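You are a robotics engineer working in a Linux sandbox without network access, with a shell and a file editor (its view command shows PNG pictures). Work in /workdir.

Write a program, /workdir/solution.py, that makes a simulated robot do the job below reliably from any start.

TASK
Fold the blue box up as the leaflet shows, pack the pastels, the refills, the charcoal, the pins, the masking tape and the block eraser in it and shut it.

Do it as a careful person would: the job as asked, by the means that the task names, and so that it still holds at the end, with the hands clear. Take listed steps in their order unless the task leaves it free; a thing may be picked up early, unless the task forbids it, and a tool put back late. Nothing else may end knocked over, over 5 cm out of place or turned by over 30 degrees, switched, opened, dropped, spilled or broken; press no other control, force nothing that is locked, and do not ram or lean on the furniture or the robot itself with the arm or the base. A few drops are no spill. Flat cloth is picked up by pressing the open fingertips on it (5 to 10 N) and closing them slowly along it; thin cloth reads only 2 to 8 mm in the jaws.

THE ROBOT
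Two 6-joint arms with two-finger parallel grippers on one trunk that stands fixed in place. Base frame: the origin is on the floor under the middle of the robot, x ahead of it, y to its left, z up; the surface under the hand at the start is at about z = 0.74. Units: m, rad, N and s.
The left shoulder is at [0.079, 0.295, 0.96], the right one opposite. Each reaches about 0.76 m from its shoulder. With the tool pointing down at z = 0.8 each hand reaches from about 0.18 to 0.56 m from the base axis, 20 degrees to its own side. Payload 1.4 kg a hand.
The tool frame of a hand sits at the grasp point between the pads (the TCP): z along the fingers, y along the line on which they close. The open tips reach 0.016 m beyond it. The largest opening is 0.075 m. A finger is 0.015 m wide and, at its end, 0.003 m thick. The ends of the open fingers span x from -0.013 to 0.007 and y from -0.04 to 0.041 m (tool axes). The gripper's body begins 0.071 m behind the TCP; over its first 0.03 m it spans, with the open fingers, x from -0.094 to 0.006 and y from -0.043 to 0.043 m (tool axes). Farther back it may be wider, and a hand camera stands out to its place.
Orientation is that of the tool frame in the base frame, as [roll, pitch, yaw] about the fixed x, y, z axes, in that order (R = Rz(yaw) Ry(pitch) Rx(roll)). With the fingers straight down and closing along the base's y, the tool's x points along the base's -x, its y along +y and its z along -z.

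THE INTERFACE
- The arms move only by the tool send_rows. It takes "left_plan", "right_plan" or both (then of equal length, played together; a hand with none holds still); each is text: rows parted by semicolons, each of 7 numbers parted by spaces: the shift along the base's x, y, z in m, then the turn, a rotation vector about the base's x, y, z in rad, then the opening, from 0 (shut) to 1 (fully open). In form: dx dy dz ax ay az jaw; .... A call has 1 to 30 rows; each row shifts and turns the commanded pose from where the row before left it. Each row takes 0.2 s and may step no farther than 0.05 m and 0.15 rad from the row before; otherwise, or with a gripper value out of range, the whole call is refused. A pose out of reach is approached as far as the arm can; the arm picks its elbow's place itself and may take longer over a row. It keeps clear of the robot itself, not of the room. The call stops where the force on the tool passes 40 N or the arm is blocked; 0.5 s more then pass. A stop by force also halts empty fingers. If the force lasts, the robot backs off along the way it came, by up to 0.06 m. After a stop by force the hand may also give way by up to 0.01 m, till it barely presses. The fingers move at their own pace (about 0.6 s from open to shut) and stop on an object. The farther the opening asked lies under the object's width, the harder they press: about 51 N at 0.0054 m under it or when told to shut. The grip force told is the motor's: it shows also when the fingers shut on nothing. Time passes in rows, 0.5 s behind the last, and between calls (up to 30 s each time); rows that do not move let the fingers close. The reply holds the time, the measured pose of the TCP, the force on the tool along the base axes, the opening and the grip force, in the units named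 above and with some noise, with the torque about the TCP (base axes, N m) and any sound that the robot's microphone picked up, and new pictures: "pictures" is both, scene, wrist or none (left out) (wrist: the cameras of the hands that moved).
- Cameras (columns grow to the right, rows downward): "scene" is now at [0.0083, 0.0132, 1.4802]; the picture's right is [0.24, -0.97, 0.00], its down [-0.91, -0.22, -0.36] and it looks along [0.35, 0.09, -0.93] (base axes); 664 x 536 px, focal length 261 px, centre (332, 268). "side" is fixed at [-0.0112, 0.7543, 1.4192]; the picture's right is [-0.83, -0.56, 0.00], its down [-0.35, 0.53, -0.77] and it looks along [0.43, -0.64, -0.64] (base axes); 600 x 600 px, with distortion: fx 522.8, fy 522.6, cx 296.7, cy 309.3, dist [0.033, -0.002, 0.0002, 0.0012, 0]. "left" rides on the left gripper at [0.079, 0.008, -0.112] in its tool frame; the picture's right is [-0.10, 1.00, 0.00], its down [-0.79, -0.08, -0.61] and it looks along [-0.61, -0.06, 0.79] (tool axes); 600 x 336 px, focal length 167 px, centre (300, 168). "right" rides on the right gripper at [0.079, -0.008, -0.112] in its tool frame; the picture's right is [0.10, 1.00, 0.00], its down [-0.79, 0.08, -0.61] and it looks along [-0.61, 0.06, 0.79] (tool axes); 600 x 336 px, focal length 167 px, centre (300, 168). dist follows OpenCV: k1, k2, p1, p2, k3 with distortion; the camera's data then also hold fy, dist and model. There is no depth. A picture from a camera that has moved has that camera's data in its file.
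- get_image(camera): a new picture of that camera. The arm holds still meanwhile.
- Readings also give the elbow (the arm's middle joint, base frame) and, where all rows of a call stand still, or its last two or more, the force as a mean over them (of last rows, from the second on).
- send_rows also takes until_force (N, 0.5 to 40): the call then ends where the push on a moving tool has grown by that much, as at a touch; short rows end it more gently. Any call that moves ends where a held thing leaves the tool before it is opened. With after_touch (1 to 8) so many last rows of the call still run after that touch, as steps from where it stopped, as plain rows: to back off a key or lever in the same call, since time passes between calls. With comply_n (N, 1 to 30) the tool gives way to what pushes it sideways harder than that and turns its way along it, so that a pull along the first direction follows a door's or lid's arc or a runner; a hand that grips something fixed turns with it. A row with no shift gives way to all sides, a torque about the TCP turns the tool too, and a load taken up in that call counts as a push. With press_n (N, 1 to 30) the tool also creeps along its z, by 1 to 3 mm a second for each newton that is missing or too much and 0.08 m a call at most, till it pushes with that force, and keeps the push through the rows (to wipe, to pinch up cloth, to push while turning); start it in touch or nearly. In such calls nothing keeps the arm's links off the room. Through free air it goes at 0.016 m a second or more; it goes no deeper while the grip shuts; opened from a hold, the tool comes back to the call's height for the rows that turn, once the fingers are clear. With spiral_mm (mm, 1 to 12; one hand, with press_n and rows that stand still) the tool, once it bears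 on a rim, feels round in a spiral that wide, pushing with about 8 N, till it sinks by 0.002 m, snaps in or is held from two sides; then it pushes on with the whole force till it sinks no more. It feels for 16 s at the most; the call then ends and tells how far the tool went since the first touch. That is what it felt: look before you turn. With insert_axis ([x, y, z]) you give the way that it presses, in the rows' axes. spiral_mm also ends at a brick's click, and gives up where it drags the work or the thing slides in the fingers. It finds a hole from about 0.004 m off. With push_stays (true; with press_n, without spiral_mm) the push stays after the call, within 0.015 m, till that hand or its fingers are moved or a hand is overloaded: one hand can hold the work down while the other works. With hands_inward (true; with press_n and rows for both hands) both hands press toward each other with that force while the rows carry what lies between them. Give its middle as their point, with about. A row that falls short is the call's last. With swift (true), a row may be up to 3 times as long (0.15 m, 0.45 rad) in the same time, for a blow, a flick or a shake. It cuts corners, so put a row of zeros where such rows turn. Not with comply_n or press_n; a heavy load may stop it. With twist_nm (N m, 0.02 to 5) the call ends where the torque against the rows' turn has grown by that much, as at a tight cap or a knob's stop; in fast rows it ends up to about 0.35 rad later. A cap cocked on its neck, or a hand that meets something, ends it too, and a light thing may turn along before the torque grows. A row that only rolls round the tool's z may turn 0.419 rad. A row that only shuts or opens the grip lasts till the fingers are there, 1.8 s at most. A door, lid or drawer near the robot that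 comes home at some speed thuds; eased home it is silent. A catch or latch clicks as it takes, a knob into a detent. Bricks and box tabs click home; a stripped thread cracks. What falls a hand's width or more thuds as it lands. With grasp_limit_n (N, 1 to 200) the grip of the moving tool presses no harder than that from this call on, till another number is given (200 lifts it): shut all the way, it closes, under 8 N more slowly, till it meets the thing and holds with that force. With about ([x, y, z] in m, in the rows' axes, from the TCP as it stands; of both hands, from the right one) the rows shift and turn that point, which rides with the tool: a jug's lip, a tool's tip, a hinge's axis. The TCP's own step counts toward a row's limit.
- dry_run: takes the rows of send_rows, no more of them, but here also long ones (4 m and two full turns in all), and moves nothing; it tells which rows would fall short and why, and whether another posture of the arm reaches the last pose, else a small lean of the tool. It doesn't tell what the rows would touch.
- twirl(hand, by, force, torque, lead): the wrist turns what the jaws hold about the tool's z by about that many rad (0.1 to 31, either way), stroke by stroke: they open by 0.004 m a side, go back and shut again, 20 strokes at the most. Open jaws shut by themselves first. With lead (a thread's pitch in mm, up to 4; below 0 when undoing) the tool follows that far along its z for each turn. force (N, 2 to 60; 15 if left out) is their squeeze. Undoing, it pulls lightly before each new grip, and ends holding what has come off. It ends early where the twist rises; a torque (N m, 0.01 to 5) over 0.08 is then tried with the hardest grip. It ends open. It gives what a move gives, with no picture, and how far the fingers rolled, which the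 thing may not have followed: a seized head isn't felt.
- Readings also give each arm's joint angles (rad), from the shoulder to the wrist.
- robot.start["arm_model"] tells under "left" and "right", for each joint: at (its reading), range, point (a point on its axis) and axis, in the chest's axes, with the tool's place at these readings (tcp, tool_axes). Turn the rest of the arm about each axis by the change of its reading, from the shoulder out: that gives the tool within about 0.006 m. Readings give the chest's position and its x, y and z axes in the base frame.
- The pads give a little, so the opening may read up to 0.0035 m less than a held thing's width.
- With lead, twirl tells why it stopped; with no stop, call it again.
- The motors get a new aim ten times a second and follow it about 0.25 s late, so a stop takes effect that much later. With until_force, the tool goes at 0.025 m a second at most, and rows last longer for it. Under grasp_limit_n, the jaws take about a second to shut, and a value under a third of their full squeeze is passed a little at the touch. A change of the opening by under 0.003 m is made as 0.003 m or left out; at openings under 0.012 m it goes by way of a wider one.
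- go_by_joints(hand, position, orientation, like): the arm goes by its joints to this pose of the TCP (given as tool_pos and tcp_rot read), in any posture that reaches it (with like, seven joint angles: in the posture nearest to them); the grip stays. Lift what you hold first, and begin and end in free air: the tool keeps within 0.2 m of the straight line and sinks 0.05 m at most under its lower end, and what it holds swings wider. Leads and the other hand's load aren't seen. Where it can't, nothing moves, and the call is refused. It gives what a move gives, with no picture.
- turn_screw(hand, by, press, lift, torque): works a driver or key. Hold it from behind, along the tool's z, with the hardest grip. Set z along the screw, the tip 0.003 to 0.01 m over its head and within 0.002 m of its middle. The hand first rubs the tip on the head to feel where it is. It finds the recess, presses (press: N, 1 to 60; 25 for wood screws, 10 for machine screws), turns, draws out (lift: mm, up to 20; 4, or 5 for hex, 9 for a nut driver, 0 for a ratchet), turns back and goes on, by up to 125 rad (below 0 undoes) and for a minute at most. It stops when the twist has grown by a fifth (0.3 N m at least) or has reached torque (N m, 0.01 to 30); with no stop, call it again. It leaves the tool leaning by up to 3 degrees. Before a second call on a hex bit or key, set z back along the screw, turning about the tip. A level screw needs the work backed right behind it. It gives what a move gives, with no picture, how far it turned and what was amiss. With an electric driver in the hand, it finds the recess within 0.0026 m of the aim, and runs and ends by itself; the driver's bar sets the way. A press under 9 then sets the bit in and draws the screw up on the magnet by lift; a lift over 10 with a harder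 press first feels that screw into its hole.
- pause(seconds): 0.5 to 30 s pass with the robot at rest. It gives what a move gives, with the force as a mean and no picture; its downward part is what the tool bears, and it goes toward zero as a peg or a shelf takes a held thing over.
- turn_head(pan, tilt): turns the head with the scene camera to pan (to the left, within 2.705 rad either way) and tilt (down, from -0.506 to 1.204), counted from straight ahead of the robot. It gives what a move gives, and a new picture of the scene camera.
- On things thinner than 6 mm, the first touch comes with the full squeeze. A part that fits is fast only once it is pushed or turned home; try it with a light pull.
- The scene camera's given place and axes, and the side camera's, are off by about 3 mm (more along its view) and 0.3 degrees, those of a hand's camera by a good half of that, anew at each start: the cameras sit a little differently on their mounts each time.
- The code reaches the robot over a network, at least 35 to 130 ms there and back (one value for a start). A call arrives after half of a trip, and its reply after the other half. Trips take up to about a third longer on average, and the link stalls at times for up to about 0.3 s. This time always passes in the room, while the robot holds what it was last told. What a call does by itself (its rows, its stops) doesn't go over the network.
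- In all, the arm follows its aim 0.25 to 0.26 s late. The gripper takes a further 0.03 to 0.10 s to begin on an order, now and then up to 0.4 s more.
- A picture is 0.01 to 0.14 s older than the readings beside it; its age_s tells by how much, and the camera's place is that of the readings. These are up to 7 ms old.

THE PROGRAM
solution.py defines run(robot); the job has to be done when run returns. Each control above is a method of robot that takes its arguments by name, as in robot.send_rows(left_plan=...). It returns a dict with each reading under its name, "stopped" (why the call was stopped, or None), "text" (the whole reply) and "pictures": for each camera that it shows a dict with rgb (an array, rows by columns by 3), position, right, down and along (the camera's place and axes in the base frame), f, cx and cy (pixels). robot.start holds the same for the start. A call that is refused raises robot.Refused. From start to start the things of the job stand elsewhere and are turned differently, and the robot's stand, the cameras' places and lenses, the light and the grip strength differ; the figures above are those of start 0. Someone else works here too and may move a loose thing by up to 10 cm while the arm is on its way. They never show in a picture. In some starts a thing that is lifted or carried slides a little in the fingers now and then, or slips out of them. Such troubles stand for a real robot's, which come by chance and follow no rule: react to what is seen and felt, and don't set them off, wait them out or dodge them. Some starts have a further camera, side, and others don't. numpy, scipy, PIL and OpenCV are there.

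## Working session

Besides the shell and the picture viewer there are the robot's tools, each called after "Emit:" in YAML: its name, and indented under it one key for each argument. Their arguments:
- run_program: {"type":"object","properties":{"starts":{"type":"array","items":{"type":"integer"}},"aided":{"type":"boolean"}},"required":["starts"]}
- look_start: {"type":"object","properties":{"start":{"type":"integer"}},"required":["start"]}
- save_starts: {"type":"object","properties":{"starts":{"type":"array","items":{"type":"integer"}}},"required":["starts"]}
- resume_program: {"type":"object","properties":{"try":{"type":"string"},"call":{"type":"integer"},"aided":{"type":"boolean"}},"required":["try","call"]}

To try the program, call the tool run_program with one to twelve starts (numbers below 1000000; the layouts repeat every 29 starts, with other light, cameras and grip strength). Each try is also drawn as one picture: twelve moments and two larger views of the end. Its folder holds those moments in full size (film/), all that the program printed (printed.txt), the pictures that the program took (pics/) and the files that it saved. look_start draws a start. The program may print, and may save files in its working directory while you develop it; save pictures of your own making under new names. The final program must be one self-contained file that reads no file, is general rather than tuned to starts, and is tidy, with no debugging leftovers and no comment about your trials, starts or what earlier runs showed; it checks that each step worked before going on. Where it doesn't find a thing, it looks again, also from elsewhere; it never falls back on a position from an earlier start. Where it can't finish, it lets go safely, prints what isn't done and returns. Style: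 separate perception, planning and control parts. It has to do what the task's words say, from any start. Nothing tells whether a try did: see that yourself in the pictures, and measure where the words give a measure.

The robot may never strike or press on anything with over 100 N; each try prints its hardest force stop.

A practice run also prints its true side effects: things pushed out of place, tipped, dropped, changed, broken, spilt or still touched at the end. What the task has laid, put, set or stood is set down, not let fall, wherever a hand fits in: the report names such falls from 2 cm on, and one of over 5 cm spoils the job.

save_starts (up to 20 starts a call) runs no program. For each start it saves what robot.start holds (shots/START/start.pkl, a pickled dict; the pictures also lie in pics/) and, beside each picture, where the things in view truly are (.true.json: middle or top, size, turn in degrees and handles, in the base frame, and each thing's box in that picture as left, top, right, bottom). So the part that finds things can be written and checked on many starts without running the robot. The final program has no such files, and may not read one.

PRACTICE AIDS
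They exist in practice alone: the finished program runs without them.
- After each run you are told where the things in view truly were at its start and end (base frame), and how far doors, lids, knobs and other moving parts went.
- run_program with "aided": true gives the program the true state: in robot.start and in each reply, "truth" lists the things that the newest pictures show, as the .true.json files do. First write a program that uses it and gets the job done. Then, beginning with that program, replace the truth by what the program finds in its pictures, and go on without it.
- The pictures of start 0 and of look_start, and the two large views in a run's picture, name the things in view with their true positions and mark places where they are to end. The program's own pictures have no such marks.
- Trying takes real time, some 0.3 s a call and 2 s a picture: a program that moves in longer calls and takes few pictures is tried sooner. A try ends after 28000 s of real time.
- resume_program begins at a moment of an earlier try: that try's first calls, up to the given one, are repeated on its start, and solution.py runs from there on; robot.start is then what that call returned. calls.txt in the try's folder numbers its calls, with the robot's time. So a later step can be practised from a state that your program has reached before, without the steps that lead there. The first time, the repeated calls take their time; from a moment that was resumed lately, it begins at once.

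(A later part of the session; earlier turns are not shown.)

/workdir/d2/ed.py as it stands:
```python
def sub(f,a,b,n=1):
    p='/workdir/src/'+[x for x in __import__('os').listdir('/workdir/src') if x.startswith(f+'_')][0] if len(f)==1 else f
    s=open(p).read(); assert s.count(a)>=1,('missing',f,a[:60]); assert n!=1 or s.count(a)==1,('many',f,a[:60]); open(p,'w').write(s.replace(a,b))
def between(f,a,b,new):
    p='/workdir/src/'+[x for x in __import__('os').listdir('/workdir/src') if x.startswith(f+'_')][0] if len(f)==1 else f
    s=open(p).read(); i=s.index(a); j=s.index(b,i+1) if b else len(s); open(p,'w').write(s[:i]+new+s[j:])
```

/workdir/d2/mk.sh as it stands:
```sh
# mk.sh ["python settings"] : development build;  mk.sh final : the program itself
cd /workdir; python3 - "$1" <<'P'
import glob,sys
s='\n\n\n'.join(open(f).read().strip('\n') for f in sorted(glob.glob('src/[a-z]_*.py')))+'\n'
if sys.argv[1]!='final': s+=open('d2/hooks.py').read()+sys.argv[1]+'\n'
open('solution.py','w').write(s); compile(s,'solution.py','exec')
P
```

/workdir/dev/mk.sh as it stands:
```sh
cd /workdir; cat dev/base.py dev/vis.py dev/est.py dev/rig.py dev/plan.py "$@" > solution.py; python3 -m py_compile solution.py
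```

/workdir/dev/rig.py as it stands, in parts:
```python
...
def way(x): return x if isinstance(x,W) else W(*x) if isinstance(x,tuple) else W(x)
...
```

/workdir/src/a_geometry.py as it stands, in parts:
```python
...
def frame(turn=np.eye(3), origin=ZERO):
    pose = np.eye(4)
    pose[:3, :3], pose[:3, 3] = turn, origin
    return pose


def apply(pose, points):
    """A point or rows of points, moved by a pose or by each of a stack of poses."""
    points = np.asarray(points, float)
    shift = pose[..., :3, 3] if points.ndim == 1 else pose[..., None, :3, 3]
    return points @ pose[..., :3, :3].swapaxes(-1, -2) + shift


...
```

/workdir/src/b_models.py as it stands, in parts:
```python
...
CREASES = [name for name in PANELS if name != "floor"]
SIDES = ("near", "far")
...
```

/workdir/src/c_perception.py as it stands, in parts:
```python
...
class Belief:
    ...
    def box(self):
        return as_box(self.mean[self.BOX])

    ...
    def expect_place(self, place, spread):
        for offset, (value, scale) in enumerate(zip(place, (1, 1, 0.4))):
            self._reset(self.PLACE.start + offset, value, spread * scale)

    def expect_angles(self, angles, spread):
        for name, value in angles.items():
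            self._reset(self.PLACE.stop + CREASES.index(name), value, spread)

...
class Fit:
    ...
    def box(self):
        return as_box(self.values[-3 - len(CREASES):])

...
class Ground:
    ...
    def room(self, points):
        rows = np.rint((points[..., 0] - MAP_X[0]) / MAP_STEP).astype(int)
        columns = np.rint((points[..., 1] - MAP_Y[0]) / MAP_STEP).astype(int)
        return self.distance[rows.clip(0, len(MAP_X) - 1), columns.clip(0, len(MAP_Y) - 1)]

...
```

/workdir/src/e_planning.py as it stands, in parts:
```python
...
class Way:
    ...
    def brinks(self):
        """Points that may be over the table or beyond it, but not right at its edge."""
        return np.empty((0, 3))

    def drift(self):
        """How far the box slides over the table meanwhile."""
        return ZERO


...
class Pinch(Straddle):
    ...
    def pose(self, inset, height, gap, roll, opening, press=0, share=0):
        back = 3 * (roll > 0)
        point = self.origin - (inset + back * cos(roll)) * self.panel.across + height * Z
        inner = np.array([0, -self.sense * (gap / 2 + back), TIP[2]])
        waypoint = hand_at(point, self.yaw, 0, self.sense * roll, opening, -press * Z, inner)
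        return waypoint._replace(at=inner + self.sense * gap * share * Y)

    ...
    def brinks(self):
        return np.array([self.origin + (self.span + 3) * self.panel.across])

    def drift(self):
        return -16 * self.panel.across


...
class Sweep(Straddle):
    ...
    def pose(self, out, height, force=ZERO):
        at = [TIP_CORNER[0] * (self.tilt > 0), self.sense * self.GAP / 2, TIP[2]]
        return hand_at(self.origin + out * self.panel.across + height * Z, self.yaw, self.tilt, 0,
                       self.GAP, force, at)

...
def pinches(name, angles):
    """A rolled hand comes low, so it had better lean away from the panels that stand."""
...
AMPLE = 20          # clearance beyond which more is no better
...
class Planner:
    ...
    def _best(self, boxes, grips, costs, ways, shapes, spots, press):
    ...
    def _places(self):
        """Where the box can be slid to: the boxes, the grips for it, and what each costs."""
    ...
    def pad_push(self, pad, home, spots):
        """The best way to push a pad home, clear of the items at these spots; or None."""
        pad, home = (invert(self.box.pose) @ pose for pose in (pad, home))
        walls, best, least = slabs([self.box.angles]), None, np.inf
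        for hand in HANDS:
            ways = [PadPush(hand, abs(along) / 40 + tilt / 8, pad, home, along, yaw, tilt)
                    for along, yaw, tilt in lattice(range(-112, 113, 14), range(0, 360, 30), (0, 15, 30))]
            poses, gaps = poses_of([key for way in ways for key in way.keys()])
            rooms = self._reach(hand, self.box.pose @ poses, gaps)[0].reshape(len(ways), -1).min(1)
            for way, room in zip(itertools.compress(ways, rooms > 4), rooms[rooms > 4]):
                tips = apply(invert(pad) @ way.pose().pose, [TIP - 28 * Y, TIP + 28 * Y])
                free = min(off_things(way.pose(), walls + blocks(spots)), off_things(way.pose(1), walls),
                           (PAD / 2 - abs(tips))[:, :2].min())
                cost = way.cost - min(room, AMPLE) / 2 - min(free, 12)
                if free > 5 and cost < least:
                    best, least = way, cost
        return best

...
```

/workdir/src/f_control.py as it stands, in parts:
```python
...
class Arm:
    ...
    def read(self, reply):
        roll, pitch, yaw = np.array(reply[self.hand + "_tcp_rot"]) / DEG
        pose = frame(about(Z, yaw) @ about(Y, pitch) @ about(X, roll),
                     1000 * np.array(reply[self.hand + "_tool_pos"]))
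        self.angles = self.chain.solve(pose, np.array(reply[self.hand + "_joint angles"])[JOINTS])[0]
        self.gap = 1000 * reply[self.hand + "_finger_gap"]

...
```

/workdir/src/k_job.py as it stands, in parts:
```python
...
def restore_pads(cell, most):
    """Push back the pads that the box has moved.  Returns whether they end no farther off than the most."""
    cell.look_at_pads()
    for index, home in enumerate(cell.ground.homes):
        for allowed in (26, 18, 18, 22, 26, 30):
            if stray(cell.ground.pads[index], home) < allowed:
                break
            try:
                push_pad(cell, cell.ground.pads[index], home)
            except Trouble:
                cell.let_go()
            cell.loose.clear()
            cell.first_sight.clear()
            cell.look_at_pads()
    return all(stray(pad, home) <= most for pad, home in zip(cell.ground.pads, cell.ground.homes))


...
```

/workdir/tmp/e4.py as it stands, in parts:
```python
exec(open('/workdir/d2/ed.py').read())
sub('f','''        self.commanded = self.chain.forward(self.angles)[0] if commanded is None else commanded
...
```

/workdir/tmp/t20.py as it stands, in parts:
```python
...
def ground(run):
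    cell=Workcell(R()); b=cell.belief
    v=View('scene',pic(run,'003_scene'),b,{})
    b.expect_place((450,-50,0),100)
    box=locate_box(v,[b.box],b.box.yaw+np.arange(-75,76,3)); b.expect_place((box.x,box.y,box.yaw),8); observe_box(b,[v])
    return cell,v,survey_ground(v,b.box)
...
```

```bash
cd /workdir && python3 - <<'E'
exec(open('/workdir/d2/ed.py').read())
sub('e',"cost = way.cost - min(room, AMPLE) / 2 - min(free, 12)\n                if free > 5 and cost < least:","cost = way.cost - min(room, AMPLE) / 2 - 2 * min(free, 16)\n                if free > 7 and cost < least:")
sub('k',"for allowed in (26, 18, 18, 22, 26, 30):","for allowed in (30, 24, 30, 35, 40):")
E
bash d2/mk.sh "AID=False" && python3 -c "import solution" && echo ok
cat > tmp/t23.py <<'E'
exec(open('/workdir/tmp/t20.py').read().split("if __name__")[0])
import os,solution
from multiprocessing import Pool
def one(run):
    cell,v,g=ground(run); b=cell.belief; cell.ground=g
    o=run+' '+str(len(g.pads))
    for mode in (0,1):
        ang={n:88 for n in CREASES if n in SIDES or n.endswith(' ear')}
        b.expect_angles(ang,1); b.expect_place((380,b.box.y-20,0),1)
        P=cell.planner
        if mode==0:
            def hz(way,places,P=P):
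                ends = places @ frame(origin=way.drift())
                push = 4 - P.ground.room(apply(ends, P._outline)).min(1)
                return push.clip(0) + (P.ground.edge + 40 - ends[:, 0, 3]).clip(0)
            P._hazard=hz
        ways=pinches('inner',b.box.angles)
        plan=P._best(*P._places(),ways,(),(),0)
        if plan.way is None: o+=' | none'; continue
        pts=apply(plan.box.pose,plan.way.brinks())
        o+=' | %.0f,%.0f,%.0f room %.0f brink %.0f out %.0f'%(plan.box.x,plan.box.y,plan.box.yaw,plan.room,g.room(pts).min(),g.room(apply(plan.box.pose@frame(origin=plan.way.drift()),P._outline)).min())
    return o
runs=sorted(os.path.basename(d) for d in glob.glob('/workdir/runs/13[56]_*') if os.path.exists(d+'/pics/003_scene.json'))
with Pool(3) as p:
    for o in p.map(one,runs): print(o)
E
bash d2/mk.sh final; time python3 tmp/t23.py;  bash d2/mk.sh "AID=False" && python3 -c "import solution" && echo ok
```

```text
ok
135_start160 2 | 375,-75,0 room 20 brink 109 out 32 | 375,-75,0 room 20 brink 109 out 32
135_start170 2 | 355,-90,0 room 20 brink 143 out 12 | 355,-90,0 room 20 brink 143 out 12
135_start232 2 | 375,-15,0 room 20 brink 26 out 42 | 375,-15,0 room 20 brink 26 out 42
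135_start233 2 | 375,-90,0 room 20 brink 44 out 6 | 375,-90,0 room 20 brink 44 out 6
135_start234 2 | 375,-180,8 room 20 brink 36 out 10 | 375,-180,8 room 20 brink 36 out 10
135_start235 2 | 365,-75,0 room 20 brink 70 out 6 | 365,-75,0 room 20 brink 70 out 6
135_start236 2 | 375,-165,0 room 20 brink 90 out 14 | 375,-165,0 room 20 brink 90 out 14
135_start237 2 | 375,-75,0 room 20 brink 76 out 18 | 375,-75,0 room 20 brink 76 out 18
135_start238 2 | 385,-30,0 room 20 brink 30 out 27 | 375,-30,0 room 20 brink 27 out 26
135_start239 2 | 375,-75,0 room 20 brink 102 out 27 | 375,-75,0 room 20 brink 102 out 27
135_start240 2 | 375,-90,0 room 20 brink 42 out 18 | 375,-90,0 room 20 brink 42 out 18
135_start241 2 | 375,-15,0 room 20 brink 27 out 26 | 375,0,8 room 20 brink 30 out 48
136_start242 2 | 375,-45,0 room 20 brink 32 out 23 | 375,-45,0 room 20 brink 32 out 23
136_start243 2 | 375,-120,0 room 20 brink 28 out 10 | 375,-120,0 room 20 brink 28 out 10
136_start244 2 | 375,-15,24 room 20 brink 27 out 21 | 375,-15,24 room 20 brink 27 out 21
136_start245 2 | 375,-105,0 room 20 brink 34 out 6 | 375,-105,0 room 20 brink 34 out 6
136_start246 2 | 365,15,16 room 20 brink 30 out 26 | 365,15,16 room 20 brink 30 out 26
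136_start247 2 | 375,-75,0 room 20 brink 105 out 32 | 375,-75,0 room 20 brink 105 out 32
136_start248 2 | 375,-75,0 room 20 brink 48 out 46 | 375,-75,0 room 20 brink 48 out 46
136_start249 2 | 375,-75,0 room 20 brink 26 out 27 | 365,-75,0 room 20 brink 32 out 26
136_start250 2 | 375,-45,0 room 20 brink 22 out 28 | 375,-45,0 room 20 brink 22 out 28
136_start251 2 | 375,-30,8 room 20 brink 26 out 28 | 375,-30,8 room 20 brink 26 out 28
136_start252 2 | 385,-30,0 room 20 brink 33 out 27 | 385,-30,0 room 20 brink 33 out 27
136_start253 2 | 375,-45,0 room 20 brink 24 out 26 | 365,-45,0 room 20 brink 32 out 26
ok
real	1m49.079s
user	3m18.194s
sys	0m1.471s
```

Emit:
run_program:
  starts: [242,246,275,271,304,262,264,274]
  aided: true

```text
start 242: the program ran to its end; ended at 1965 s after 898 calls; force stops 1, the hardest at 52 N; side effects: none; picture: runs/138_start242/film.png
truly, at the start (base frame, m): blue box middle [0.499, -0.008, 0.741], turned 2.0 degrees; pastels middle [0.362, 0.369, 0.753], turned -64.0 degrees; blue box inside top [0.499, -0.006, 0.743], turned 2.0 degrees; refills middle [0.41, -0.303, 0.753], turned -89.0 degrees; charcoal middle [0.441, 0.4, 0.753], turned -74.0 degrees; pins middle [0.495, -0.307, 0.753], turned -99.0 degrees; masking tape middle [0.52, 0.431, 0.754], turned -65.0 degrees; block eraser middle [0.58, -0.311, 0.753], turned -90.0 degrees; blue box left lid wing middle [0.381, 0.181, 0.741], turned to 0.0 degrees (shut 90.0, open 0.0); blue box left back ear middle [0.375, 0.084, 0.741], turned to 0.0 degrees (shut 90.0, open 0.0); blue box lid middle [0.491, 0.182, 0.741], turned to 0.0 degrees (shut 90.0, open 0.0); blue box left side middle [0.379, -0.013, 0.741], turned to 0.0 degrees (shut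 90.0, open 0.0); blue box back wall middle [0.495, 0.09, 0.741], turned to -0.0 degrees (shut 90.0, open 0.0); blue box lid flap middle [0.487, 0.27, 0.741], turned to 0.0 degrees (shut 90.0, open 0.0); cork pad middle [0.495, -0.307, 0.742], turned -93.0 degrees; felt pad middle [0.441, 0.4, 0.742], turned -68.0 degrees
truly, at the end (base frame, m): blue box middle [0.383, -0.083, 0.741], turned 1.0 degrees; pastels middle [0.335, -0.056, 0.751], turned 2.0 degrees; blue box inside top [0.383, -0.081, 0.743], turned 1.0 degrees; refills middle [0.426, -0.094, 0.751], turned 1.0 degrees; charcoal middle [0.343, -0.11, 0.751], turned 1.0 degrees; pins middle [0.437, -0.05, 0.751], turned -98.0 degrees; masking tape middle [0.393, -0.036, 0.752], turned -64.0 degrees; block eraser middle [0.427, -0.125, 0.751], turned 2.0 degrees; felt pad middle [0.441, 0.4, 0.742], turned -68.0 degrees; cork pad middle [0.495, -0.307, 0.742], turned -93.0 degrees; blue box left front ear middle [0.316, -0.155, 0.766], turned to 89.6 degrees (shut 90.0, open 0.0); blue box wall top middle [0.384, -0.154, 0.789], turned to 77.9 degrees (shut 90.0, open 0.0); blue box front wall middle [0.384, -0.157, 0.765], turned to 89.5 degrees (shut 90.0, open 0.0); blue box inner wall middle [0.384, -0.15, 0.767], turned to 101.0 degrees (shut 90.0, open 0.0); blue box right front ear middle [0.452, -0.153, 0.766], turned to 89.6 degrees (shut 90.0, open 0.0); blue box left side middle [0.286, -0.084, 0.765], turned to 89.0 degrees (shut 90.0, open 0.0)
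truly, parts that move: blue box left lid wing turns from 90 (shut) to 0 (open) degrees: 0 at the start, 0 to 151.3 on the way, 87.5 at the end; blue box left back ear turns from 90 (shut) to 0 (open) degrees: 0 at the start, -29.3 to 156.3 on the way, 89 at the end; blue box lid turns from 90 (shut) to 0 (open) degrees: 0 at the start, -0.4 to 84.6 on the way, 43.3 at the end; blue box left side turns from 90 (shut) to 0 (open) degrees: 0 at the start, 0 to 148.5 on the way, 89 at the end; blue box back wall turns from 90 (shut) to 0 (open) degrees: -0 at the start, -2.2 to 90.8 on the way, 76.4 at the end; blue box lid flap turns from 90 (shut) to 0 (open) degrees: 0 at the start, 0 to 144.4 on the way, 45.7 at the end; blue box left front ear turns from 90 (shut) to 0 (open) degrees: -0 at the start, -28.7 to 144.6 on the way, 89.6 at the end; blue box front wall turns from 90 (shut) to 0 (open) degrees: -0 at the start, -0.3 to 90.6 on the way, 89.5 at the end
| 0@12 pi:20 sw:87 | 1@88 pi:13 pi:26 sw:85 | 2@135 <l:83 sw:92/88 | 3@164 <l:88 | 4@169 tu:84 | 5@191 tu:84 | 6@212 tu:90 | 7@230 tu:90 | 8@261 pi:10 pi:17/21 cr:33,72/45,2/33 tu:90,96/71,80/107 pr:90 | 9@400 pi:17 sw:74 | 10@432 pi:8 pi:25 sw:88 | 11@491 [Trouble stopped in row 10 (left hand): the force on the tool passed ] pi:14 pi:24 sw:91 | 12@546 | 13@549 pas:+3-3 y0 | 14@569 ref:+2+1 y0 | 15@588 cha:+5-1 y0 | 16@609 pin:-7+0 y0 | 17@627 mas:-2-1 y0 | 18@647 blo:+1+1 y2 | 19@666 <l:89 | 20@669 <l:90 | 21@671 | 22@673 <l:90 <l:88 li:13,1 pu:39,3 | 23@716 cl:29,65/42 cl:53/50,38/42 cl:51,40 cl:59/51,34/44 cl:41,63/43 FAILED t=1965 cpu=209

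start 246: the program ran to its end; ended at 2121 s after 1022 calls; force stops 5, the hardest at 56 N; side effects: none; picture: runs/138_start246/film.png
truly, at the start (base frame, m): blue box middle [0.481, 0.011, 0.741], turned 3.0 degrees; pastels middle [0.65, 0.408, 0.753], turned 94.0 degrees; blue box inside top [0.481, 0.012, 0.743], turned 3.0 degrees; refills middle [0.379, -0.25, 0.753], turned -91.0 degrees; charcoal middle [0.565, 0.409, 0.753], turned 84.0 degrees; pins middle [0.464, -0.258, 0.753], turned -101.0 degrees; masking tape middle [0.48, 0.41, 0.754], turned 93.0 degrees; block eraser middle [0.548, -0.266, 0.753], turned -92.0 degrees; blue box left lid wing middle [0.361, 0.197, 0.741], turned to 0.0 degrees (shut 90.0, open 0.0); blue box left back ear middle [0.356, 0.101, 0.741], turned to 0.0 degrees (shut 90.0, open 0.0); blue box lid middle [0.471, 0.201, 0.741], turned to 0.0 degrees (shut 90.0, open 0.0); blue box back wall middle [0.476, 0.108, 0.741], turned to -0.0 degrees (shut 90.0, open 0.0); blue box lid flap middle [0.466, 0.289, 0.741], turned to 0.0 degrees (shut 90.0, open 0.0); blue box left side middle [0.361, 0.004, 0.741], turned to 0.0 degrees (shut 90.0, open 0.0); blue box right lid wing middle [0.58, 0.21, 0.741], turned to 0.0 degrees (shut 90.0, open 0.0); cork pad middle [0.464, -0.258, 0.742], turned -95.0 degrees
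truly, at the end (base frame, m): blue box middle [0.413, -0.084, 0.741], turned 0.0 degrees; pastels middle [0.366, -0.058, 0.751], turned -179.0 degrees; blue box inside top [0.413, -0.082, 0.743], turned 0.0 degrees; refills middle [0.456, -0.1, 0.751], turned -1.0 degrees; charcoal middle [0.372, -0.111, 0.751], turned 0.0 degrees; pins middle [0.472, -0.058, 0.751], turned -101.0 degrees; masking tape middle [0.425, -0.039, 0.752], turned 92.0 degrees; block eraser middle [0.455, -0.126, 0.751], turned 1.0 degrees; cork pad middle [0.464, -0.258, 0.742], turned -95.0 degrees; blue box left front ear middle [0.345, -0.154, 0.765], turned to 89.6 degrees (shut 90.0, open 0.0); blue box wall top middle [0.413, -0.155, 0.788], turned to 91.5 degrees (shut 90.0, open 0.0); blue box front wall middle [0.413, -0.158, 0.765], turned to 89.4 degrees (shut 90.0, open 0.0); felt pad middle [0.565, 0.409, 0.742], turned 90.0 degrees; blue box inner wall middle [0.413, -0.151, 0.765], turned to 88.4 degrees (shut 90.0, open 0.0); blue box lid flap middle [0.413, -0.147, 0.768], turned to 85.5 degrees (shut 90.0, open 0.0); blue box left side middle [0.316, -0.083, 0.765], turned to 89.7 degrees (shut 90.0, open 0.0)
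truly, parts that move: blue box left lid wing turns from 90 (shut) to 0 (open) degrees: 0 at the start, 0 to 156 on the way, 90.4 at the end; blue box left back ear turns from 90 (shut) to 0 (open) degrees: 0 at the start, -44.3 to 155.4 on the way, 89.7 at the end; blue box lid turns from 90 (shut) to 0 (open) degrees: 0 at the start, -0.3 to 95.1 on the way, 93.4 at the end; blue box back wall turns from 90 (shut) to 0 (open) degrees: -0 at the start, -3.7 to 90.6 on the way, 87.5 at the end; blue box lid flap turns from 90 (shut) to 0 (open) degrees: 0 at the start, 0 to 143.6 on the way, 85.5 at the end; blue box left side turns from 90 (shut) to 0 (open) degrees: 0 at the start, 0 to 152.4 on the way, 89.7 at the end; blue box right lid wing turns from 90 (shut) to 0 (open) degrees: 0 at the start, 0 to 152.9 on the way, 89.1 at the end; blue box left front ear turns from 90 (shut) to 0 (open) degrees: -0 at the start, -43.8 to 145.2 on the way, 89.6 at the end
| 0@12 pi:15 sw:87 | 1@87 [Trouble stopped in row 10 (left hand): the force on the tool passed ] pi:10 pi:9 [Trouble stopped in row 9 (left hand): the force on the tool passed i] pi:10 [Trouble stopped in row 9 (left hand): the force on the tool passed i] pi:9 pi:10 [Trouble stopped in row 10 (left hand): the force on the tool passed ] pi:9 pi:14 [Trouble stopped in row 10 (right hand): the force on the tool passed] pi:21 sw:85 | 2@289 <l:81/85 sw:90 | 3@330 <l:85 | 4@335 tu:84 | 5@358 tu:85 | 6@380 tu:90 | 7@400 tu:87 | 8@420 pi:9 pi:13/16 pi:15/20 cr:26/30,51/3,11/58 tu:54,13/34,85/72 cr:29/33,68/58,15/19 tu:90,104/79,79/100 pr:90 | 9@649 pi:18 sw:75 | 10@696 pi:15/18 sw:91 | 11@744 pi:14 sw:91 | 12@780 | 13@783 pas:+4+3 y1 | 14@802 ref:+4-2 y2 | 15@822 cha:+4-1 y1 | 16@843 pin:-2-1 y0 | 17@864 mas:-1+2 y0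 | 18@884 blo:-0+2 y1 | 19@902 <l:91 | 20@905 <l:91 | 21@907 | 22@909 <l:76 tu:89 <l:88 li:13,1 pu:35/38,4/0 | 23@964 cl:90,93 pr:102/95 pr:97/93 | 24@1019 | END@1022 t=2121 cpu=213

start 275: the program ran to its end; ended at 1865 s after 837 calls; force stops 2, the hardest at 48 N; side effects: none; picture: runs/138_start275/film.png
truly, at the start (base frame, m): blue box middle [0.481, 0.011, 0.741], turned 3.0 degrees; pastels middle [0.65, 0.408, 0.753], turned 94.0 degrees; blue box inside top [0.481, 0.012, 0.743], turned 3.0 degrees; refills middle [0.379, -0.25, 0.753], turned -91.0 degrees; charcoal middle [0.565, 0.409, 0.753], turned 84.0 degrees; pins middle [0.464, -0.258, 0.753], turned -101.0 degrees; masking tape middle [0.48, 0.41, 0.754], turned 93.0 degrees; block eraser middle [0.548, -0.266, 0.753], turned -92.0 degrees; blue box left front ear middle [0.367, -0.096, 0.741], turned to -0.0 degrees (shut 90.0, open 0.0); blue box left side middle [0.361, 0.004, 0.741], turned to 0.0 degrees (shut 90.0, open 0.0); blue box front wall middle [0.487, -0.087, 0.741], turned to -0.0 degrees (shut 90.0, open 0.0); blue box wall top middle [0.488, -0.114, 0.741], turned to -0.0 degrees (shut 90.0, open 0.0); blue box inner wall middle [0.49, -0.14, 0.741], turned to 0.0 degrees (shut 90.0, open 0.0); blue box left lid wing middle [0.361, 0.197, 0.741], turned to 0.0 degrees (shut 90.0, open 0.0); blue box left back ear middle [0.356, 0.101, 0.741], turned to 0.0 degrees (shut 90.0, open 0.0); cork pad middle [0.464, -0.258, 0.742], turned -95.0 degrees
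truly, at the end (base frame, m): blue box middle [0.374, -0.047, 0.741], turned -8.0 degrees; pastels middle [0.33, -0.018, 0.751], turned 172.0 degrees; blue box inside top [0.375, -0.045, 0.743], turned -8.0 degrees; refills middle [0.414, -0.065, 0.751], turned -8.0 degrees; charcoal middle [0.33, -0.068, 0.751], turned 172.0 degrees; pins middle [0.435, -0.028, 0.751], turned -110.0 degrees; masking tape middle [0.392, -0.004, 0.752], turned 82.0 degrees; block eraser middle [0.41, -0.091, 0.751], turned -8.0 degrees; cork pad middle [0.464, -0.258, 0.742], turned -95.0 degrees; felt pad middle [0.565, 0.409, 0.742], turned 90.0 degrees; blue box wall top middle [0.364, -0.117, 0.788], turned to 91.6 degrees (shut 90.0, open 0.0); blue box left front ear middle [0.297, -0.107, 0.765], turned to 89.6 degrees (shut 90.0, open 0.0); blue box front wall middle [0.364, -0.12, 0.765], turned to 89.4 degrees (shut 90.0, open 0.0); blue box inner wall middle [0.365, -0.113, 0.765], turned to 87.5 degrees (shut 90.0, open 0.0); blue box lid flap middle [0.365, -0.109, 0.769], turned to 86.7 degrees (shut 90.0, open 0.0); blue box right front ear middle [0.431, -0.126, 0.765], turned to 89.6 degrees (shut 90.0, open 0.0)
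truly, parts that move: blue box left front ear turns from 90 (shut) to 0 (open) degrees: -0 at the start, -45.7 to 146.3 on the way, 89.6 at the end; blue box left side turns from 90 (shut) to 0 (open) degrees: 0 at the start, 0 to 152.9 on the way, 89.7 at the end; blue box front wall turns from 90 (shut) to 0 (open) degrees: -0 at the start, -0.3 to 90.5 on the way, 89.4 at the end; blue box wall top turns from 90 (shut) to 0 (open) degrees: -0 at the start, -0 to 92.9 on the way, 91.6 at the end; blue box inner wall turns from 90 (shut) to 0 (open) degrees: 0 at the start, 0 to 112 on the way, 87.5 at the end; blue box left lid wing turns from 90 (shut) to 0 (open) degrees: 0 at the start, 0 to 150.4 on the way, 87.7 at the end; blue box left back ear turns from 90 (shut) to 0 (open) degrees: 0 at the start, -46.1 to 156.3 on the way, 89.4 at the end; blue box lid flap turns from 90 (shut) to 0 (open) degrees: 0 at the start, 0 to 141.9 on the way, 86.7 at the end
| 0@12 pi:15 sw:84 sw:92 | 1@128 [Trouble stopped in row 10 (left hand): the force on the tool passed ] pi:12 pi:11 pi:23 sw:86 | 2@222 <l:93/90 | 3@224 <l:86 | 4@230 tu:-20 tu:84 | 5@282 tu:84 | 6@305 tu:88 | 7@325 tu:90 | 8@347 pi:8/11 pi:21 cr:23,73/45,14/41 [Trouble stopped in row 2 (right hand): the force on the tool passed ] tu:89,85/74,8/105 pr:85/89 | 9@455 pi:19 sw:74 | 10@500 pi:12 pi:27 sw:87 | 11@565 pi:16 sw:92 | 12@599 | 13@602 pas:+2-1 y0 | 14@622 [Trouble no sign of the refills] ref:+2+1 y0 | 15@647 cha:+4+1 y2 | 16@666 pin:-4-1 y0 | 17@684 mas:-0+2 y0 | 18@704 blo:+1+1 y3 | 19@722 <l:87 | 20@728 <l:92 | 21@731 | 22@741 <l:89 <l:87 li:13,-0 pu:36,2 | 23@782 cl:88,91 pr:94 pr:95 | 24@834 | END@837 t=1865 cpu=183

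start 271: the program ran to its end; ended at 1885 s after 905 calls; force stops 1, the hardest at 46 N; side effects: none; picture: runs/138_start271/film.png
truly, at the start (base frame, m): blue box middle [0.499, -0.008, 0.741], turned 2.0 degrees; pastels middle [0.362, 0.369, 0.753], turned -64.0 degrees; blue box inside top [0.499, -0.006, 0.743], turned 2.0 degrees; refills middle [0.41, -0.303, 0.753], turned -89.0 degrees; charcoal middle [0.441, 0.4, 0.753], turned -74.0 degrees; pins middle [0.495, -0.307, 0.753], turned -99.0 degrees; masking tape middle [0.52, 0.431, 0.754], turned -65.0 degrees; block eraser middle [0.58, -0.311, 0.753], turned -90.0 degrees; blue box left lid wing middle [0.381, 0.181, 0.741], turned to 0.0 degrees (shut 90.0, open 0.0); blue box left back ear middle [0.375, 0.084, 0.741], turned to 0.0 degrees (shut 90.0, open 0.0); blue box lid middle [0.491, 0.182, 0.741], turned to 0.0 degrees (shut 90.0, open 0.0); blue box left side middle [0.379, -0.013, 0.741], turned to 0.0 degrees (shut 90.0, open 0.0); blue box back wall middle [0.495, 0.09, 0.741], turned to -0.0 degrees (shut 90.0, open 0.0); blue box lid flap middle [0.487, 0.27, 0.741], turned to 0.0 degrees (shut 90.0, open 0.0); cork pad middle [0.495, -0.307, 0.742], turned -93.0 degrees; felt pad middle [0.441, 0.4, 0.742], turned -68.0 degrees
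truly, at the end (base frame, m): blue box middle [0.359, -0.123, 0.741], turned 10.0 degrees; pastels middle [0.31, -0.106, 0.751], turned 10.0 degrees; blue box inside top [0.359, -0.122, 0.743], turned 10.0 degrees; refills middle [0.406, -0.13, 0.751], turned 11.0 degrees; charcoal middle [0.322, -0.155, 0.751], turned 10.0 degrees; pins middle [0.412, -0.085, 0.751], turned -88.0 degrees; masking tape middle [0.369, -0.076, 0.752], turned -51.0 degrees; block eraser middle [0.407, -0.153, 0.751], turned 12.0 degrees; felt pad middle [0.441, 0.4, 0.742], turned -68.0 degrees; blue box left front ear middle [0.304, -0.205, 0.766], turned to 89.6 degrees (shut 90.0, open 0.0); blue box wall top middle [0.371, -0.193, 0.789], turned to 77.2 degrees (shut 90.0, open 0.0); blue box front wall middle [0.371, -0.197, 0.765], turned to 89.5 degrees (shut 90.0, open 0.0); blue box inner wall middle [0.37, -0.19, 0.767], turned to 101.7 degrees (shut 90.0, open 0.0); cork pad middle [0.495, -0.307, 0.742], turned -93.0 degrees; blue box left side middle [0.263, -0.14, 0.765], turned to 88.9 degrees (shut 90.0, open 0.0); blue box right front ear middle [0.438, -0.182, 0.766], turned to 89.6 degrees (shut 90.0, open 0.0)
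truly, parts that move: blue box left lid wing turns from 90 (shut) to 0 (open) degrees: 0 at the start, 0 to 147.6 on the way, 85.7 at the end; blue box left back ear turns from 90 (shut) to 0 (open) degrees: 0 at the start, -28.2 to 156.2 on the way, 90.1 at the end; blue box lid turns from 90 (shut) to 0 (open) degrees: 0 at the start, -0.4 to 77.5 on the way, 39.6 at the end; blue box left side turns from 90 (shut) to 0 (open) degrees: 0 at the start, 0 to 148.2 on the way, 88.9 at the end; blue box back wall turns from 90 (shut) to 0 (open) degrees: -0 at the start, -0.8 to 90.6 on the way, 49.7 at the end; blue box lid flap turns from 90 (shut) to 0 (open) degrees: 0 at the start, 0 to 145.9 on the way, 59.3 at the end; blue box left front ear turns from 90 (shut) to 0 (open) degrees: -0 at the start, -27.8 to 146.2 on the way, 89.6 at the end; blue box front wall turns from 90 (shut) to 0 (open) degrees: -0 at the start, -0.2 to 90.5 on the way, 89.5 at the end
| 0@12 pi:20 sw:85 sw:89 | 1@109 pi:9 pi:22 sw:82 sw:89 | 2@194 <l:90 | 3@196 <l:88 | 4@202 tu:84 | 5@220 tu:85 | 6@239 tu:90 | 7@257 tu:89 | 8@276 pi:2 pi:16 cr:33/30,20/48,59/30 tu:89,79,8/102 pr:90 | 9@409 pi:16 sw:75 | 10@448 pi:13 pi:28 sw:86 | 11@510 [Trouble stopped in row 10 (left hand): the force on the tool passed ] pi:1 pi:14 pi:24 sw:88 | 12@579 | 13@582 pas:+4-2 y0 | 14@614 ref:+3-1 y2 | 15@633 cha:+3+1 y2 | 16@655 pin:-4-0 y0 | 17@675 mas:+4-2 y0 | 18@697 blo:-2+5 y0 | 19@717 <l:85 | 20@723 <l:88 | 21@726 | 22@728 <l:89 <l:88 li:14,-0 pu:39,2 | 23@771 cl:75/49,2/34 [Trouble the arms have no room for it] cl:50,34 cl:39/49,62/38 cl:36/50,64/40 [Trouble the lid has met something] cl:61/50,28/40 FAILED t=1885 cpu=192

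start 304: the program ran to its end; ended at 1736 s after 851 calls; force stops 0; side effects: none; picture: runs/138_start304/film.png
truly, at the start (base frame, m): blue box middle [0.481, 0.011, 0.741], turned 3.0 degrees; pastels middle [0.65, 0.408, 0.753], turned 94.0 degrees; blue box inside top [0.481, 0.012, 0.743], turned 3.0 degrees; refills middle [0.379, -0.25, 0.753], turned -91.0 degrees; charcoal middle [0.565, 0.409, 0.753], turned 84.0 degrees; pins middle [0.464, -0.258, 0.753], turned -101.0 degrees; masking tape middle [0.48, 0.41, 0.754], turned 93.0 degrees; block eraser middle [0.548, -0.266, 0.753], turned -92.0 degrees; blue box left lid wing middle [0.361, 0.197, 0.741], turned to 0.0 degrees (shut 90.0, open 0.0); blue box left back ear middle [0.356, 0.101, 0.741], turned to 0.0 degrees (shut 90.0, open 0.0); blue box lid middle [0.471, 0.201, 0.741], turned to 0.0 degrees (shut 90.0, open 0.0); blue box back wall middle [0.476, 0.108, 0.741], turned to -0.0 degrees (shut 90.0, open 0.0); blue box lid flap middle [0.466, 0.289, 0.741], turned to 0.0 degrees (shut 90.0, open 0.0); blue box left side middle [0.361, 0.004, 0.741], turned to 0.0 degrees (shut 90.0, open 0.0); blue box right lid wing middle [0.58, 0.21, 0.741], turned to 0.0 degrees (shut 90.0, open 0.0); blue box right back ear middle [0.596, 0.114, 0.741], turned to 0.0 degrees (shut 90.0, open 0.0)
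truly, at the end (base frame, m): blue box middle [0.406, -0.062, 0.741], turned 0.0 degrees; pastels middle [0.358, -0.042, 0.751], turned -180.0 degrees; blue box inside top [0.406, -0.06, 0.743], turned 0.0 degrees; refills middle [0.45, -0.077, 0.751], turned 0.0 degrees; charcoal middle [0.364, -0.091, 0.751], turned 180.0 degrees; pins middle [0.464, -0.038, 0.751], turned -101.0 degrees; masking tape middle [0.418, -0.019, 0.752], turned 93.0 degrees; block eraser middle [0.447, -0.104, 0.751], turned 2.0 degrees; cork pad middle [0.464, -0.258, 0.742], turned -95.0 degrees; blue box left front ear middle [0.338, -0.133, 0.765], turned to 89.6 degrees (shut 90.0, open 0.0); felt pad middle [0.564, 0.409, 0.742], turned 90.0 degrees; blue box wall top middle [0.406, -0.133, 0.788], turned to 90.7 degrees (shut 90.0, open 0.0); blue box front wall middle [0.406, -0.136, 0.765], turned to 89.4 degrees (shut 90.0, open 0.0); blue box inner wall middle [0.406, -0.129, 0.765], turned to 88.4 degrees (shut 90.0, open 0.0); blue box lid flap middle [0.406, -0.125, 0.769], turned to 86.7 degrees (shut 90.0, open 0.0)
truly, parts that move: blue box left lid wing turns from 90 (shut) to 0 (open) degrees: 0 at the start, 0 to 153.7 on the way, 88.9 at the end; blue box left back ear turns from 90 (shut) to 0 (open) degrees: 0 at the start, -30.5 to 156.8 on the way, 89.4 at the end; blue box lid turns from 90 (shut) to 0 (open) degrees: 0 at the start, -0.5 to 95 on the way, 92.8 at the end; blue box back wall turns from 90 (shut) to 0 (open) degrees: -0 at the start, -0.8 to 90.6 on the way, 87.4 at the end; blue box lid flap turns from 90 (shut) to 0 (open) degrees: 0 at the start, 0 to 144.4 on the way, 86.7 at the end; blue box left side turns from 90 (shut) to 0 (open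) degrees: 0 at the start, 0 to 148.9 on the way, 89.7 at the end; blue box right lid wing turns from 90 (shut) to 0 (open) degrees: 0 at the start, 0 to 154.6 on the way, 89.7 at the end; blue box right back ear turns from 90 (shut) to 0 (open) degrees: 0 at the start, -14.4 to 155 on the way, 89.4 at the end
| 0@12 pi:16 sw:82 sw:90 | 1@106 pi:3 pi:16 sw:84 sw:86 | 2@182 <l:87 | 3@187 <l:86 | 4@189 tu:84 | 5@206 tu:84 | 6@236 tu:91 | 7@253 tu:88 | 8@271 pi:4/8 pi:12 pi:16/20 cr:22/27,70/44,14/37 tu:54,17/44,92/65 cr:44/38,12/56,55/16 tu:83/90,88/80,3/99 pr:90 | 9@482 pi:16 sw:75 | 10@525 pi:10 pi:25 sw:90 | 11@599 pi:17 sw:92 | 12@634 | 13@637 pas:+4-3 y0 | 14@658 ref:+2+0 y2 | 15@677 cha:+3-1 y0 | 16@698 pin:-3-1 y0 | 17@716 mas:-1-0 y0 | 18@735 blo:-0+4 y4 | 19@753 <l:89 | 20@756 <l:92 | 21@758 | 22@760 <l:87 <l:87 li:12,1 pu:36,3 | 23@800 cl:89,92 pr:90/95 pr:97/93 | 24@848 | END@851 t=1736 cpu=166

start 262: the program ran to its end; ended at 2073 s after 934 calls; force stops 0; side effects: none; picture: runs/138_start262/film.png
truly, at the start (base frame, m): blue box middle [0.463, -0.062, 0.741], turned 42.0 degrees; pastels middle [0.514, 0.29, 0.753], turned 92.0 degrees; blue box inside top [0.462, -0.06, 0.743], turned 42.0 degrees; refills middle [0.359, -0.353, 0.753], turned 174.0 degrees; charcoal middle [0.429, 0.293, 0.753], turned 82.0 degrees; pins middle [0.344, -0.437, 0.753], turned 164.0 degrees; masking tape middle [0.344, 0.295, 0.754], turned 91.0 degrees; block eraser middle [0.329, -0.52, 0.753], turned 173.0 degrees; blue box left side middle [0.373, -0.141, 0.741], turned to 0.0 degrees (shut 90.0, open 0.0); blue box left front ear middle [0.44, -0.216, 0.741], turned to -0.0 degrees (shut 90.0, open 0.0); blue box left back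 ear middle [0.309, -0.069, 0.741], turned to 0.0 degrees (shut 90.0, open 0.0); felt pad middle [0.429, 0.293, 0.742], turned 88.0 degrees; blue box front wall middle [0.528, -0.135, 0.741], turned to -0.0 degrees (shut 90.0, open 0.0); blue box wall top middle [0.546, -0.155, 0.741], turned to -0.0 degrees (shut 90.0, open 0.0); blue box back wall middle [0.398, 0.011, 0.741], turned to -0.0 degrees (shut 90.0, open 0.0); blue box inner wall middle [0.563, -0.175, 0.741], turned to -0.0 degrees (shut 90.0, open 0.0)
truly, at the end (base frame, m): blue box middle [0.362, -0.078, 0.741], turned 0.0 degrees; pastels middle [0.317, -0.06, 0.751], turned -178.0 degrees; blue box inside top [0.362, -0.077, 0.743], turned 0.0 degrees; refills middle [0.402, -0.096, 0.751], turned 179.0 degrees; charcoal middle [0.328, -0.11, 0.751], turned 1.0 degrees; pins middle [0.42, -0.051, 0.751], turned 163.0 degrees; masking tape middle [0.375, -0.035, 0.752], turned 92.0 degrees; block eraser middle [0.403, -0.12, 0.751], turned 4.0 degrees; cork pad middle [0.344, -0.436, 0.742], turned 170.0 degrees; felt pad middle [0.429, 0.306, 0.742], turned 85.0 degrees; blue box wall top middle [0.362, -0.149, 0.789], turned to 89.1 degrees (shut 90.0, open 0.0); blue box left front ear middle [0.294, -0.149, 0.765], turned to 89.6 degrees (shut 90.0, open 0.0); blue box front wall middle [0.362, -0.153, 0.765], turned to 89.4 degrees (shut 90.0, open 0.0); blue box inner wall middle [0.362, -0.146, 0.766], turned to 90.0 degrees (shut 90.0, open 0.0); blue box lid flap middle [0.362, -0.141, 0.769], turned to 86.6 degrees (shut 90.0, open 0.0); blue box right front ear middle [0.429, -0.149, 0.765], turned to 89.6 degrees (shut 90.0, open 0.0)
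truly, parts that move: blue box left side turns from 90 (shut) to 0 (open) degrees: 0 at the start, 0 to 149.8 on the way, 88.9 at the end; blue box left front ear turns from 90 (shut) to 0 (open) degrees: -0 at the start, -34.2 to 145.6 on the way, 89.6 at the end; blue box left back ear turns from 90 (shut) to 0 (open) degrees: 0 at the start, -34.7 to 156.4 on the way, 89.5 at the end; blue box front wall turns from 90 (shut) to 0 (open) degrees: -0 at the start, -0.2 to 90.5 on the way, 89.4 at the end; blue box wall top turns from 90 (shut) to 0 (open) degrees: -0 at the start, -3.9 to 90.4 on the way, 89.1 at the end; blue box back wall turns from 90 (shut) to 0 (open) degrees: -0 at the start, -2.3 to 90.5 on the way, 87.4 at the end; blue box inner wall turns from 90 (shut) to 0 (open) degrees: -0 at the start, -0 to 121.6 on the way, 90 at the end; blue box lid flap turns from 90 (shut) to 0 (open) degrees: 0 at the start, 0 to 140.8 on the way, 86.6 at the end
| 0@12 pi:8 pi:23 sw:90/86 | 1@111 pi:14 pi:28 sw:84 sw:87 | 2@185 <l:84 sw:90 | 3@207 <l:87 | 4@210 tu:84 | 5@230 tu:84 | 6@249 tu:90 | 7@266 tu:89 | 8@285 pi:9/14 pi:19/22 cr:2/16,96/1,82/70 [Trouble the inner wall does not come home] tu:33,8/1,61/69 cr:26,77/44,6/38 tu:90,78/72,15/106 pr:90 | 9@477 pi:14 pi:25 sw:74 | 10@523 pi:26/21 sw:89 | 11@560 pi:20 sw:90 | 12@595 | 13@598 pas:+1-1 y0 | 14@616 ref:+2-0 y2 | 15@635 cha:+15-2 y1 | 16@664 pin:-1+0 y0 | 17@683 mas:+6-0 y0 | 18@701 blo:-1+3 y3 | 19@720 <l:90 | 20@723 <l:91 | 21@725 | 22@727 <l:88 <l:110/78 li:4,13 <l:89 tu:89 <l:113/79 li:5,16 <l:89 tu:89 <l:110/81 li:8,18 <l:89 tu:89 <l:82 tu:88 li:11,18 pu:35,21 | 23@883 cl:93,90/93 pr:86/95 pr:85/93 | 24@931 | END@934 t=2073 cpu=208

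start 264: the program ran to its end; ended at 1479 s after 684 calls; force stops 0; side effects: none; picture: runs/138_start264/film.png
truly, at the start (base frame, m): blue box middle [0.386, -0.085, 0.741], turned -24.0 degrees; pastels middle [0.402, 0.311, 0.753], turned -100.0 degrees; blue box inside top [0.387, -0.084, 0.743], turned -24.0 degrees; refills middle [0.38, -0.385, 0.753], turned -81.0 degrees; charcoal middle [0.484, 0.291, 0.753], turned -110.0 degrees; pins middle [0.465, -0.378, 0.753], turned -91.0 degrees; masking tape middle [0.567, 0.271, 0.754], turned -101.0 degrees; block eraser middle [0.55, -0.371, 0.753], turned -82.0 degrees; blue box left back ear middle [0.316, 0.052, 0.741], turned to 0.0 degrees (shut 90.0, open 0.0); blue box left lid wing middle [0.364, 0.136, 0.741], turned to 0.0 degrees (shut 90.0, open 0.0); blue box left side middle [0.276, -0.036, 0.741], turned to 0.0 degrees (shut 90.0, open 0.0); blue box lid middle [0.463, 0.089, 0.741], turned to 0.0 degrees (shut 90.0, open 0.0); blue box back wall middle [0.426, 0.004, 0.741], turned to -0.0 degrees (shut 90.0, open 0.0); blue box lid flap middle [0.499, 0.169, 0.741], turned to 0.0 degrees (shut 90.0, open 0.0); blue box left front ear middle [0.236, -0.128, 0.741], turned to -0.0 degrees (shut 90.0, open 0.0); felt pad middle [0.484, 0.291, 0.742], turned -104.0 degrees
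truly, at the end (base frame, m): blue box middle [0.367, -0.087, 0.741], turned -2.0 degrees; pastels middle [0.32, -0.063, 0.751], turned -1.0 degrees; blue box inside top [0.367, -0.085, 0.743], turned -2.0 degrees; refills middle [0.407, -0.103, 0.751], turned -2.0 degrees; charcoal middle [0.326, -0.113, 0.751], turned -2.0 degrees; pins middle [0.423, -0.061, 0.751], turned -93.0 degrees; masking tape middle [0.381, -0.044, 0.752], turned -102.0 degrees; block eraser middle [0.409, -0.127, 0.751], turned 1.0 degrees; cork pad middle [0.465, -0.378, 0.742], turned -85.0 degrees; blue box wall top middle [0.365, -0.158, 0.788], turned to 91.1 degrees (shut 90.0, open 0.0); blue box left front ear middle [0.298, -0.156, 0.765], turned to 89.6 degrees (shut 90.0, open 0.0); felt pad middle [0.485, 0.292, 0.742], turned -103.0 degrees; rocker button middle [0.53, -0.53, 0.748], turned -90.0 degrees; blue box front wall middle [0.365, -0.161, 0.765], turned to 89.4 degrees (shut 90.0, open 0.0); blue box inner wall middle [0.365, -0.154, 0.765], turned to 88.1 degrees (shut 90.0, open 0.0); blue box lid flap middle [0.365, -0.149, 0.768], turned to 86.4 degrees (shut 90.0, open 0.0)
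truly, parts that move: blue box left back ear turns from 90 (shut) to 0 (open) degrees: 0 at the start, -60.8 to 157 on the way, 89.4 at the end; blue box left lid wing turns from 90 (shut) to 0 (open) degrees: 0 at the start, 0 to 151.9 on the way, 88.2 at the end; blue box left side turns from 90 (shut) to 0 (open) degrees: 0 at the start, 0 to 157 on the way, 89.7 at the end; blue box lid turns from 90 (shut) to 0 (open) degrees: 0 at the start, -0.5 to 95.2 on the way, 93.3 at the end; blue box back wall turns from 90 (shut) to 0 (open) degrees: -0 at the start, -1.8 to 90.6 on the way, 87.3 at the end; blue box lid flap turns from 90 (shut) to 0 (open) degrees: 0 at the start, 0 to 138.1 on the way, 86.4 at the end; blue box left front ear turns from 90 (shut) to 0 (open) degrees: -0 at the start, -60.3 to 145.8 on the way, 89.6 at the end; blue box inner wall turns from 90 (shut) to 0 (open) degrees: 0 at the start, 0 to 113 on the way, 88.1 at the end
| 0@12 pi:16 sw:87 | 1@49 pi:18 sw:86 | 2@84 <l:72/87 sw:92 | 3@111 <l:86 | 4@114 tu:-15 tu:84 | 5@158 tu:84 | 6@177 tu:91 | 7@194 tu:90 | 8@224 pi:2 pi:10 pi:17 cr:26,68/50,13/30 tu:89,107/81,22/98 pr:91 | 9@362 pi:18 sw:72 | 10@394 pi:18 sw:88 | 11@442 pi:19 sw:91 | 12@475 | 13@478 pas:+1+0 y0 | 14@495 ref:+2+0 y2 | 15@514 cha:+3+0 y0 | 16@533 pin:-4-0 y0 | 17@551 mas:-0+1 y0 | 18@569 blo:-0+4 y2 | 19@587 <l:90 | 20@590 <l:90 | 21@592 | 22@594 <l:90 <l:88 li:13,-0 pu:36,3 | 23@632 cl:96,88/95 pr:97 pr:99/93 | 24@681 | END@684 t=1479 cpu=171

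start 274: the program ran to its end; ended at 772 s after 317 calls; force stops 5, the hardest at 48 N; side effects: none; picture: runs/138_start274/film.png
truly, at the start (base frame, m): blue box middle [0.424, -0.102, 0.741], turned -13.0 degrees; pastels middle [0.472, 0.266, 0.753], turned 94.0 degrees; blue box inside top [0.424, -0.1, 0.743], turned -13.0 degrees; refills middle [0.271, -0.377, 0.753], turned -87.0 degrees; charcoal middle [0.387, 0.266, 0.753], turned 84.0 degrees; pins middle [0.356, -0.379, 0.753], turned -97.0 degrees; masking tape middle [0.302, 0.265, 0.754], turned 93.0 degrees; block eraser middle [0.441, -0.381, 0.753], turned -88.0 degrees; blue box inner wall middle [0.39, -0.249, 0.741], turned to 0.0 degrees (shut 90.0, open 0.0); blue box wall top middle [0.396, -0.224, 0.741], turned to -0.0 degrees (shut 90.0, open 0.0); blue box front wall middle [0.402, -0.197, 0.741], turned to -0.0 degrees (shut 90.0, open 0.0); blue box left front ear middle [0.285, -0.173, 0.741], turned to -0.0 degrees (shut 90.0, open 0.0); cork pad middle [0.356, -0.379, 0.742], turned -91.0 degrees; blue box left back ear middle [0.329, 0.019, 0.741], turned to 0.0 degrees (shut 90.0, open 0.0); blue box left lid wing middle [0.36, 0.111, 0.741], turned to 0.0 degrees (shut 90.0, open 0.0); blue box left side middle [0.307, -0.075, 0.741], turned to 0.0 degrees (shut 90.0, open 0.0)
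truly, at the end (base frame, m): blue box middle [0.351, -0.106, 0.742], turned 1.0 degrees; pastels middle [0.472, 0.266, 0.753], turned 94.0 degrees; blue box inside top [0.351, -0.104, 0.743], turned 1.0 degrees; refills middle [0.271, -0.377, 0.753], turned -87.0 degrees; charcoal middle [0.387, 0.266, 0.753], turned 84.0 degrees; pins middle [0.356, -0.379, 0.753], turned -97.0 degrees; masking tape middle [0.302, 0.265, 0.754], turned 93.0 degrees; block eraser middle [0.441, -0.381, 0.753], turned -88.0 degrees; cork pad middle [0.356, -0.379, 0.742], turned -91.0 degrees; blue box inner wall middle [0.353, -0.257, 0.742], turned to -0.0 degrees (shut 90.0, open 0.0); felt pad middle [0.387, 0.266, 0.742], turned 90.0 degrees; blue box wall top middle [0.352, -0.23, 0.742], turned to 1.2 degrees (shut 90.0, open 0.0); blue box left front ear middle [0.282, -0.18, 0.767], turned to 84.5 degrees (shut 90.0, open 0.0); blue box front wall middle [0.352, -0.203, 0.742], turned to -0.0 degrees (shut 90.0, open 0.0); rocker button middle [0.53, -0.53, 0.748], turned -90.0 degrees; blue box lid flap middle [0.347, 0.173, 0.742], turned to 0.0 degrees (shut 90.0, open 0.0)
truly, parts that move: blue box inner wall turns from 90 (shut) to 0 (open) degrees: 0 at the start, 0 to 0 on the way, -0 at the end; blue box wall top turns from 90 (shut) to 0 (open) degrees: -0 at the start, -0.1 to 1.3 on the way, 1.2 at the end; blue box front wall turns from 90 (shut) to 0 (open) degrees: -0 at the start, -0.1 to 0.5 on the way, -0 at the end; blue box left front ear turns from 90 (shut) to 0 (open) degrees: -0 at the start, -20.6 to 146.2 on the way, 84.5 at the end; blue box left back ear turns from 90 (shut) to 0 (open) degrees: 0 at the start, -21 to 156.6 on the way, 90.5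 at the end; blue box left lid wing turns from 90 (shut) to 0 (open) degrees: 0 at the start, 0 to 0.2 on the way, 0.2 at the end; blue box left side turns from 90 (shut) to 0 (open) degrees: 0 at the start, 0 to 145.3 on the way, 85.6 at the end; blue box lid turns from 90 (shut) to 0 (open) degrees: 0 at the start, -0.1 to 0.7 on the way, 0 at the end
| 0@12 pi:9 pi:19 sw:88 | 1@65 pi:-0 pi:0 pi:9 pi:23 sw:84 sw:86 | 2@180 <l:88 | 3@183 <l:87 | 4@188 tu:84 | 5@207 tu:84 | 6@227 tu:90 | 7@245 [Trouble stopped in row 2 (right hand): the force on the tool passed ] tu:-6 [Trouble stopped in row 2 (right hand): the force on the tool passed ] tu:-6 [Trouble stopped in row 4 (right hand): the force on the tool passed ] tu:-6 [Trouble stopped in row 4 (right hand): the force on the tool passed ] tu:-6 [Trouble stopped in row 4 (right hand): the force on the tool passed ] tu:-6 FAILED t=772 cpu=60
```

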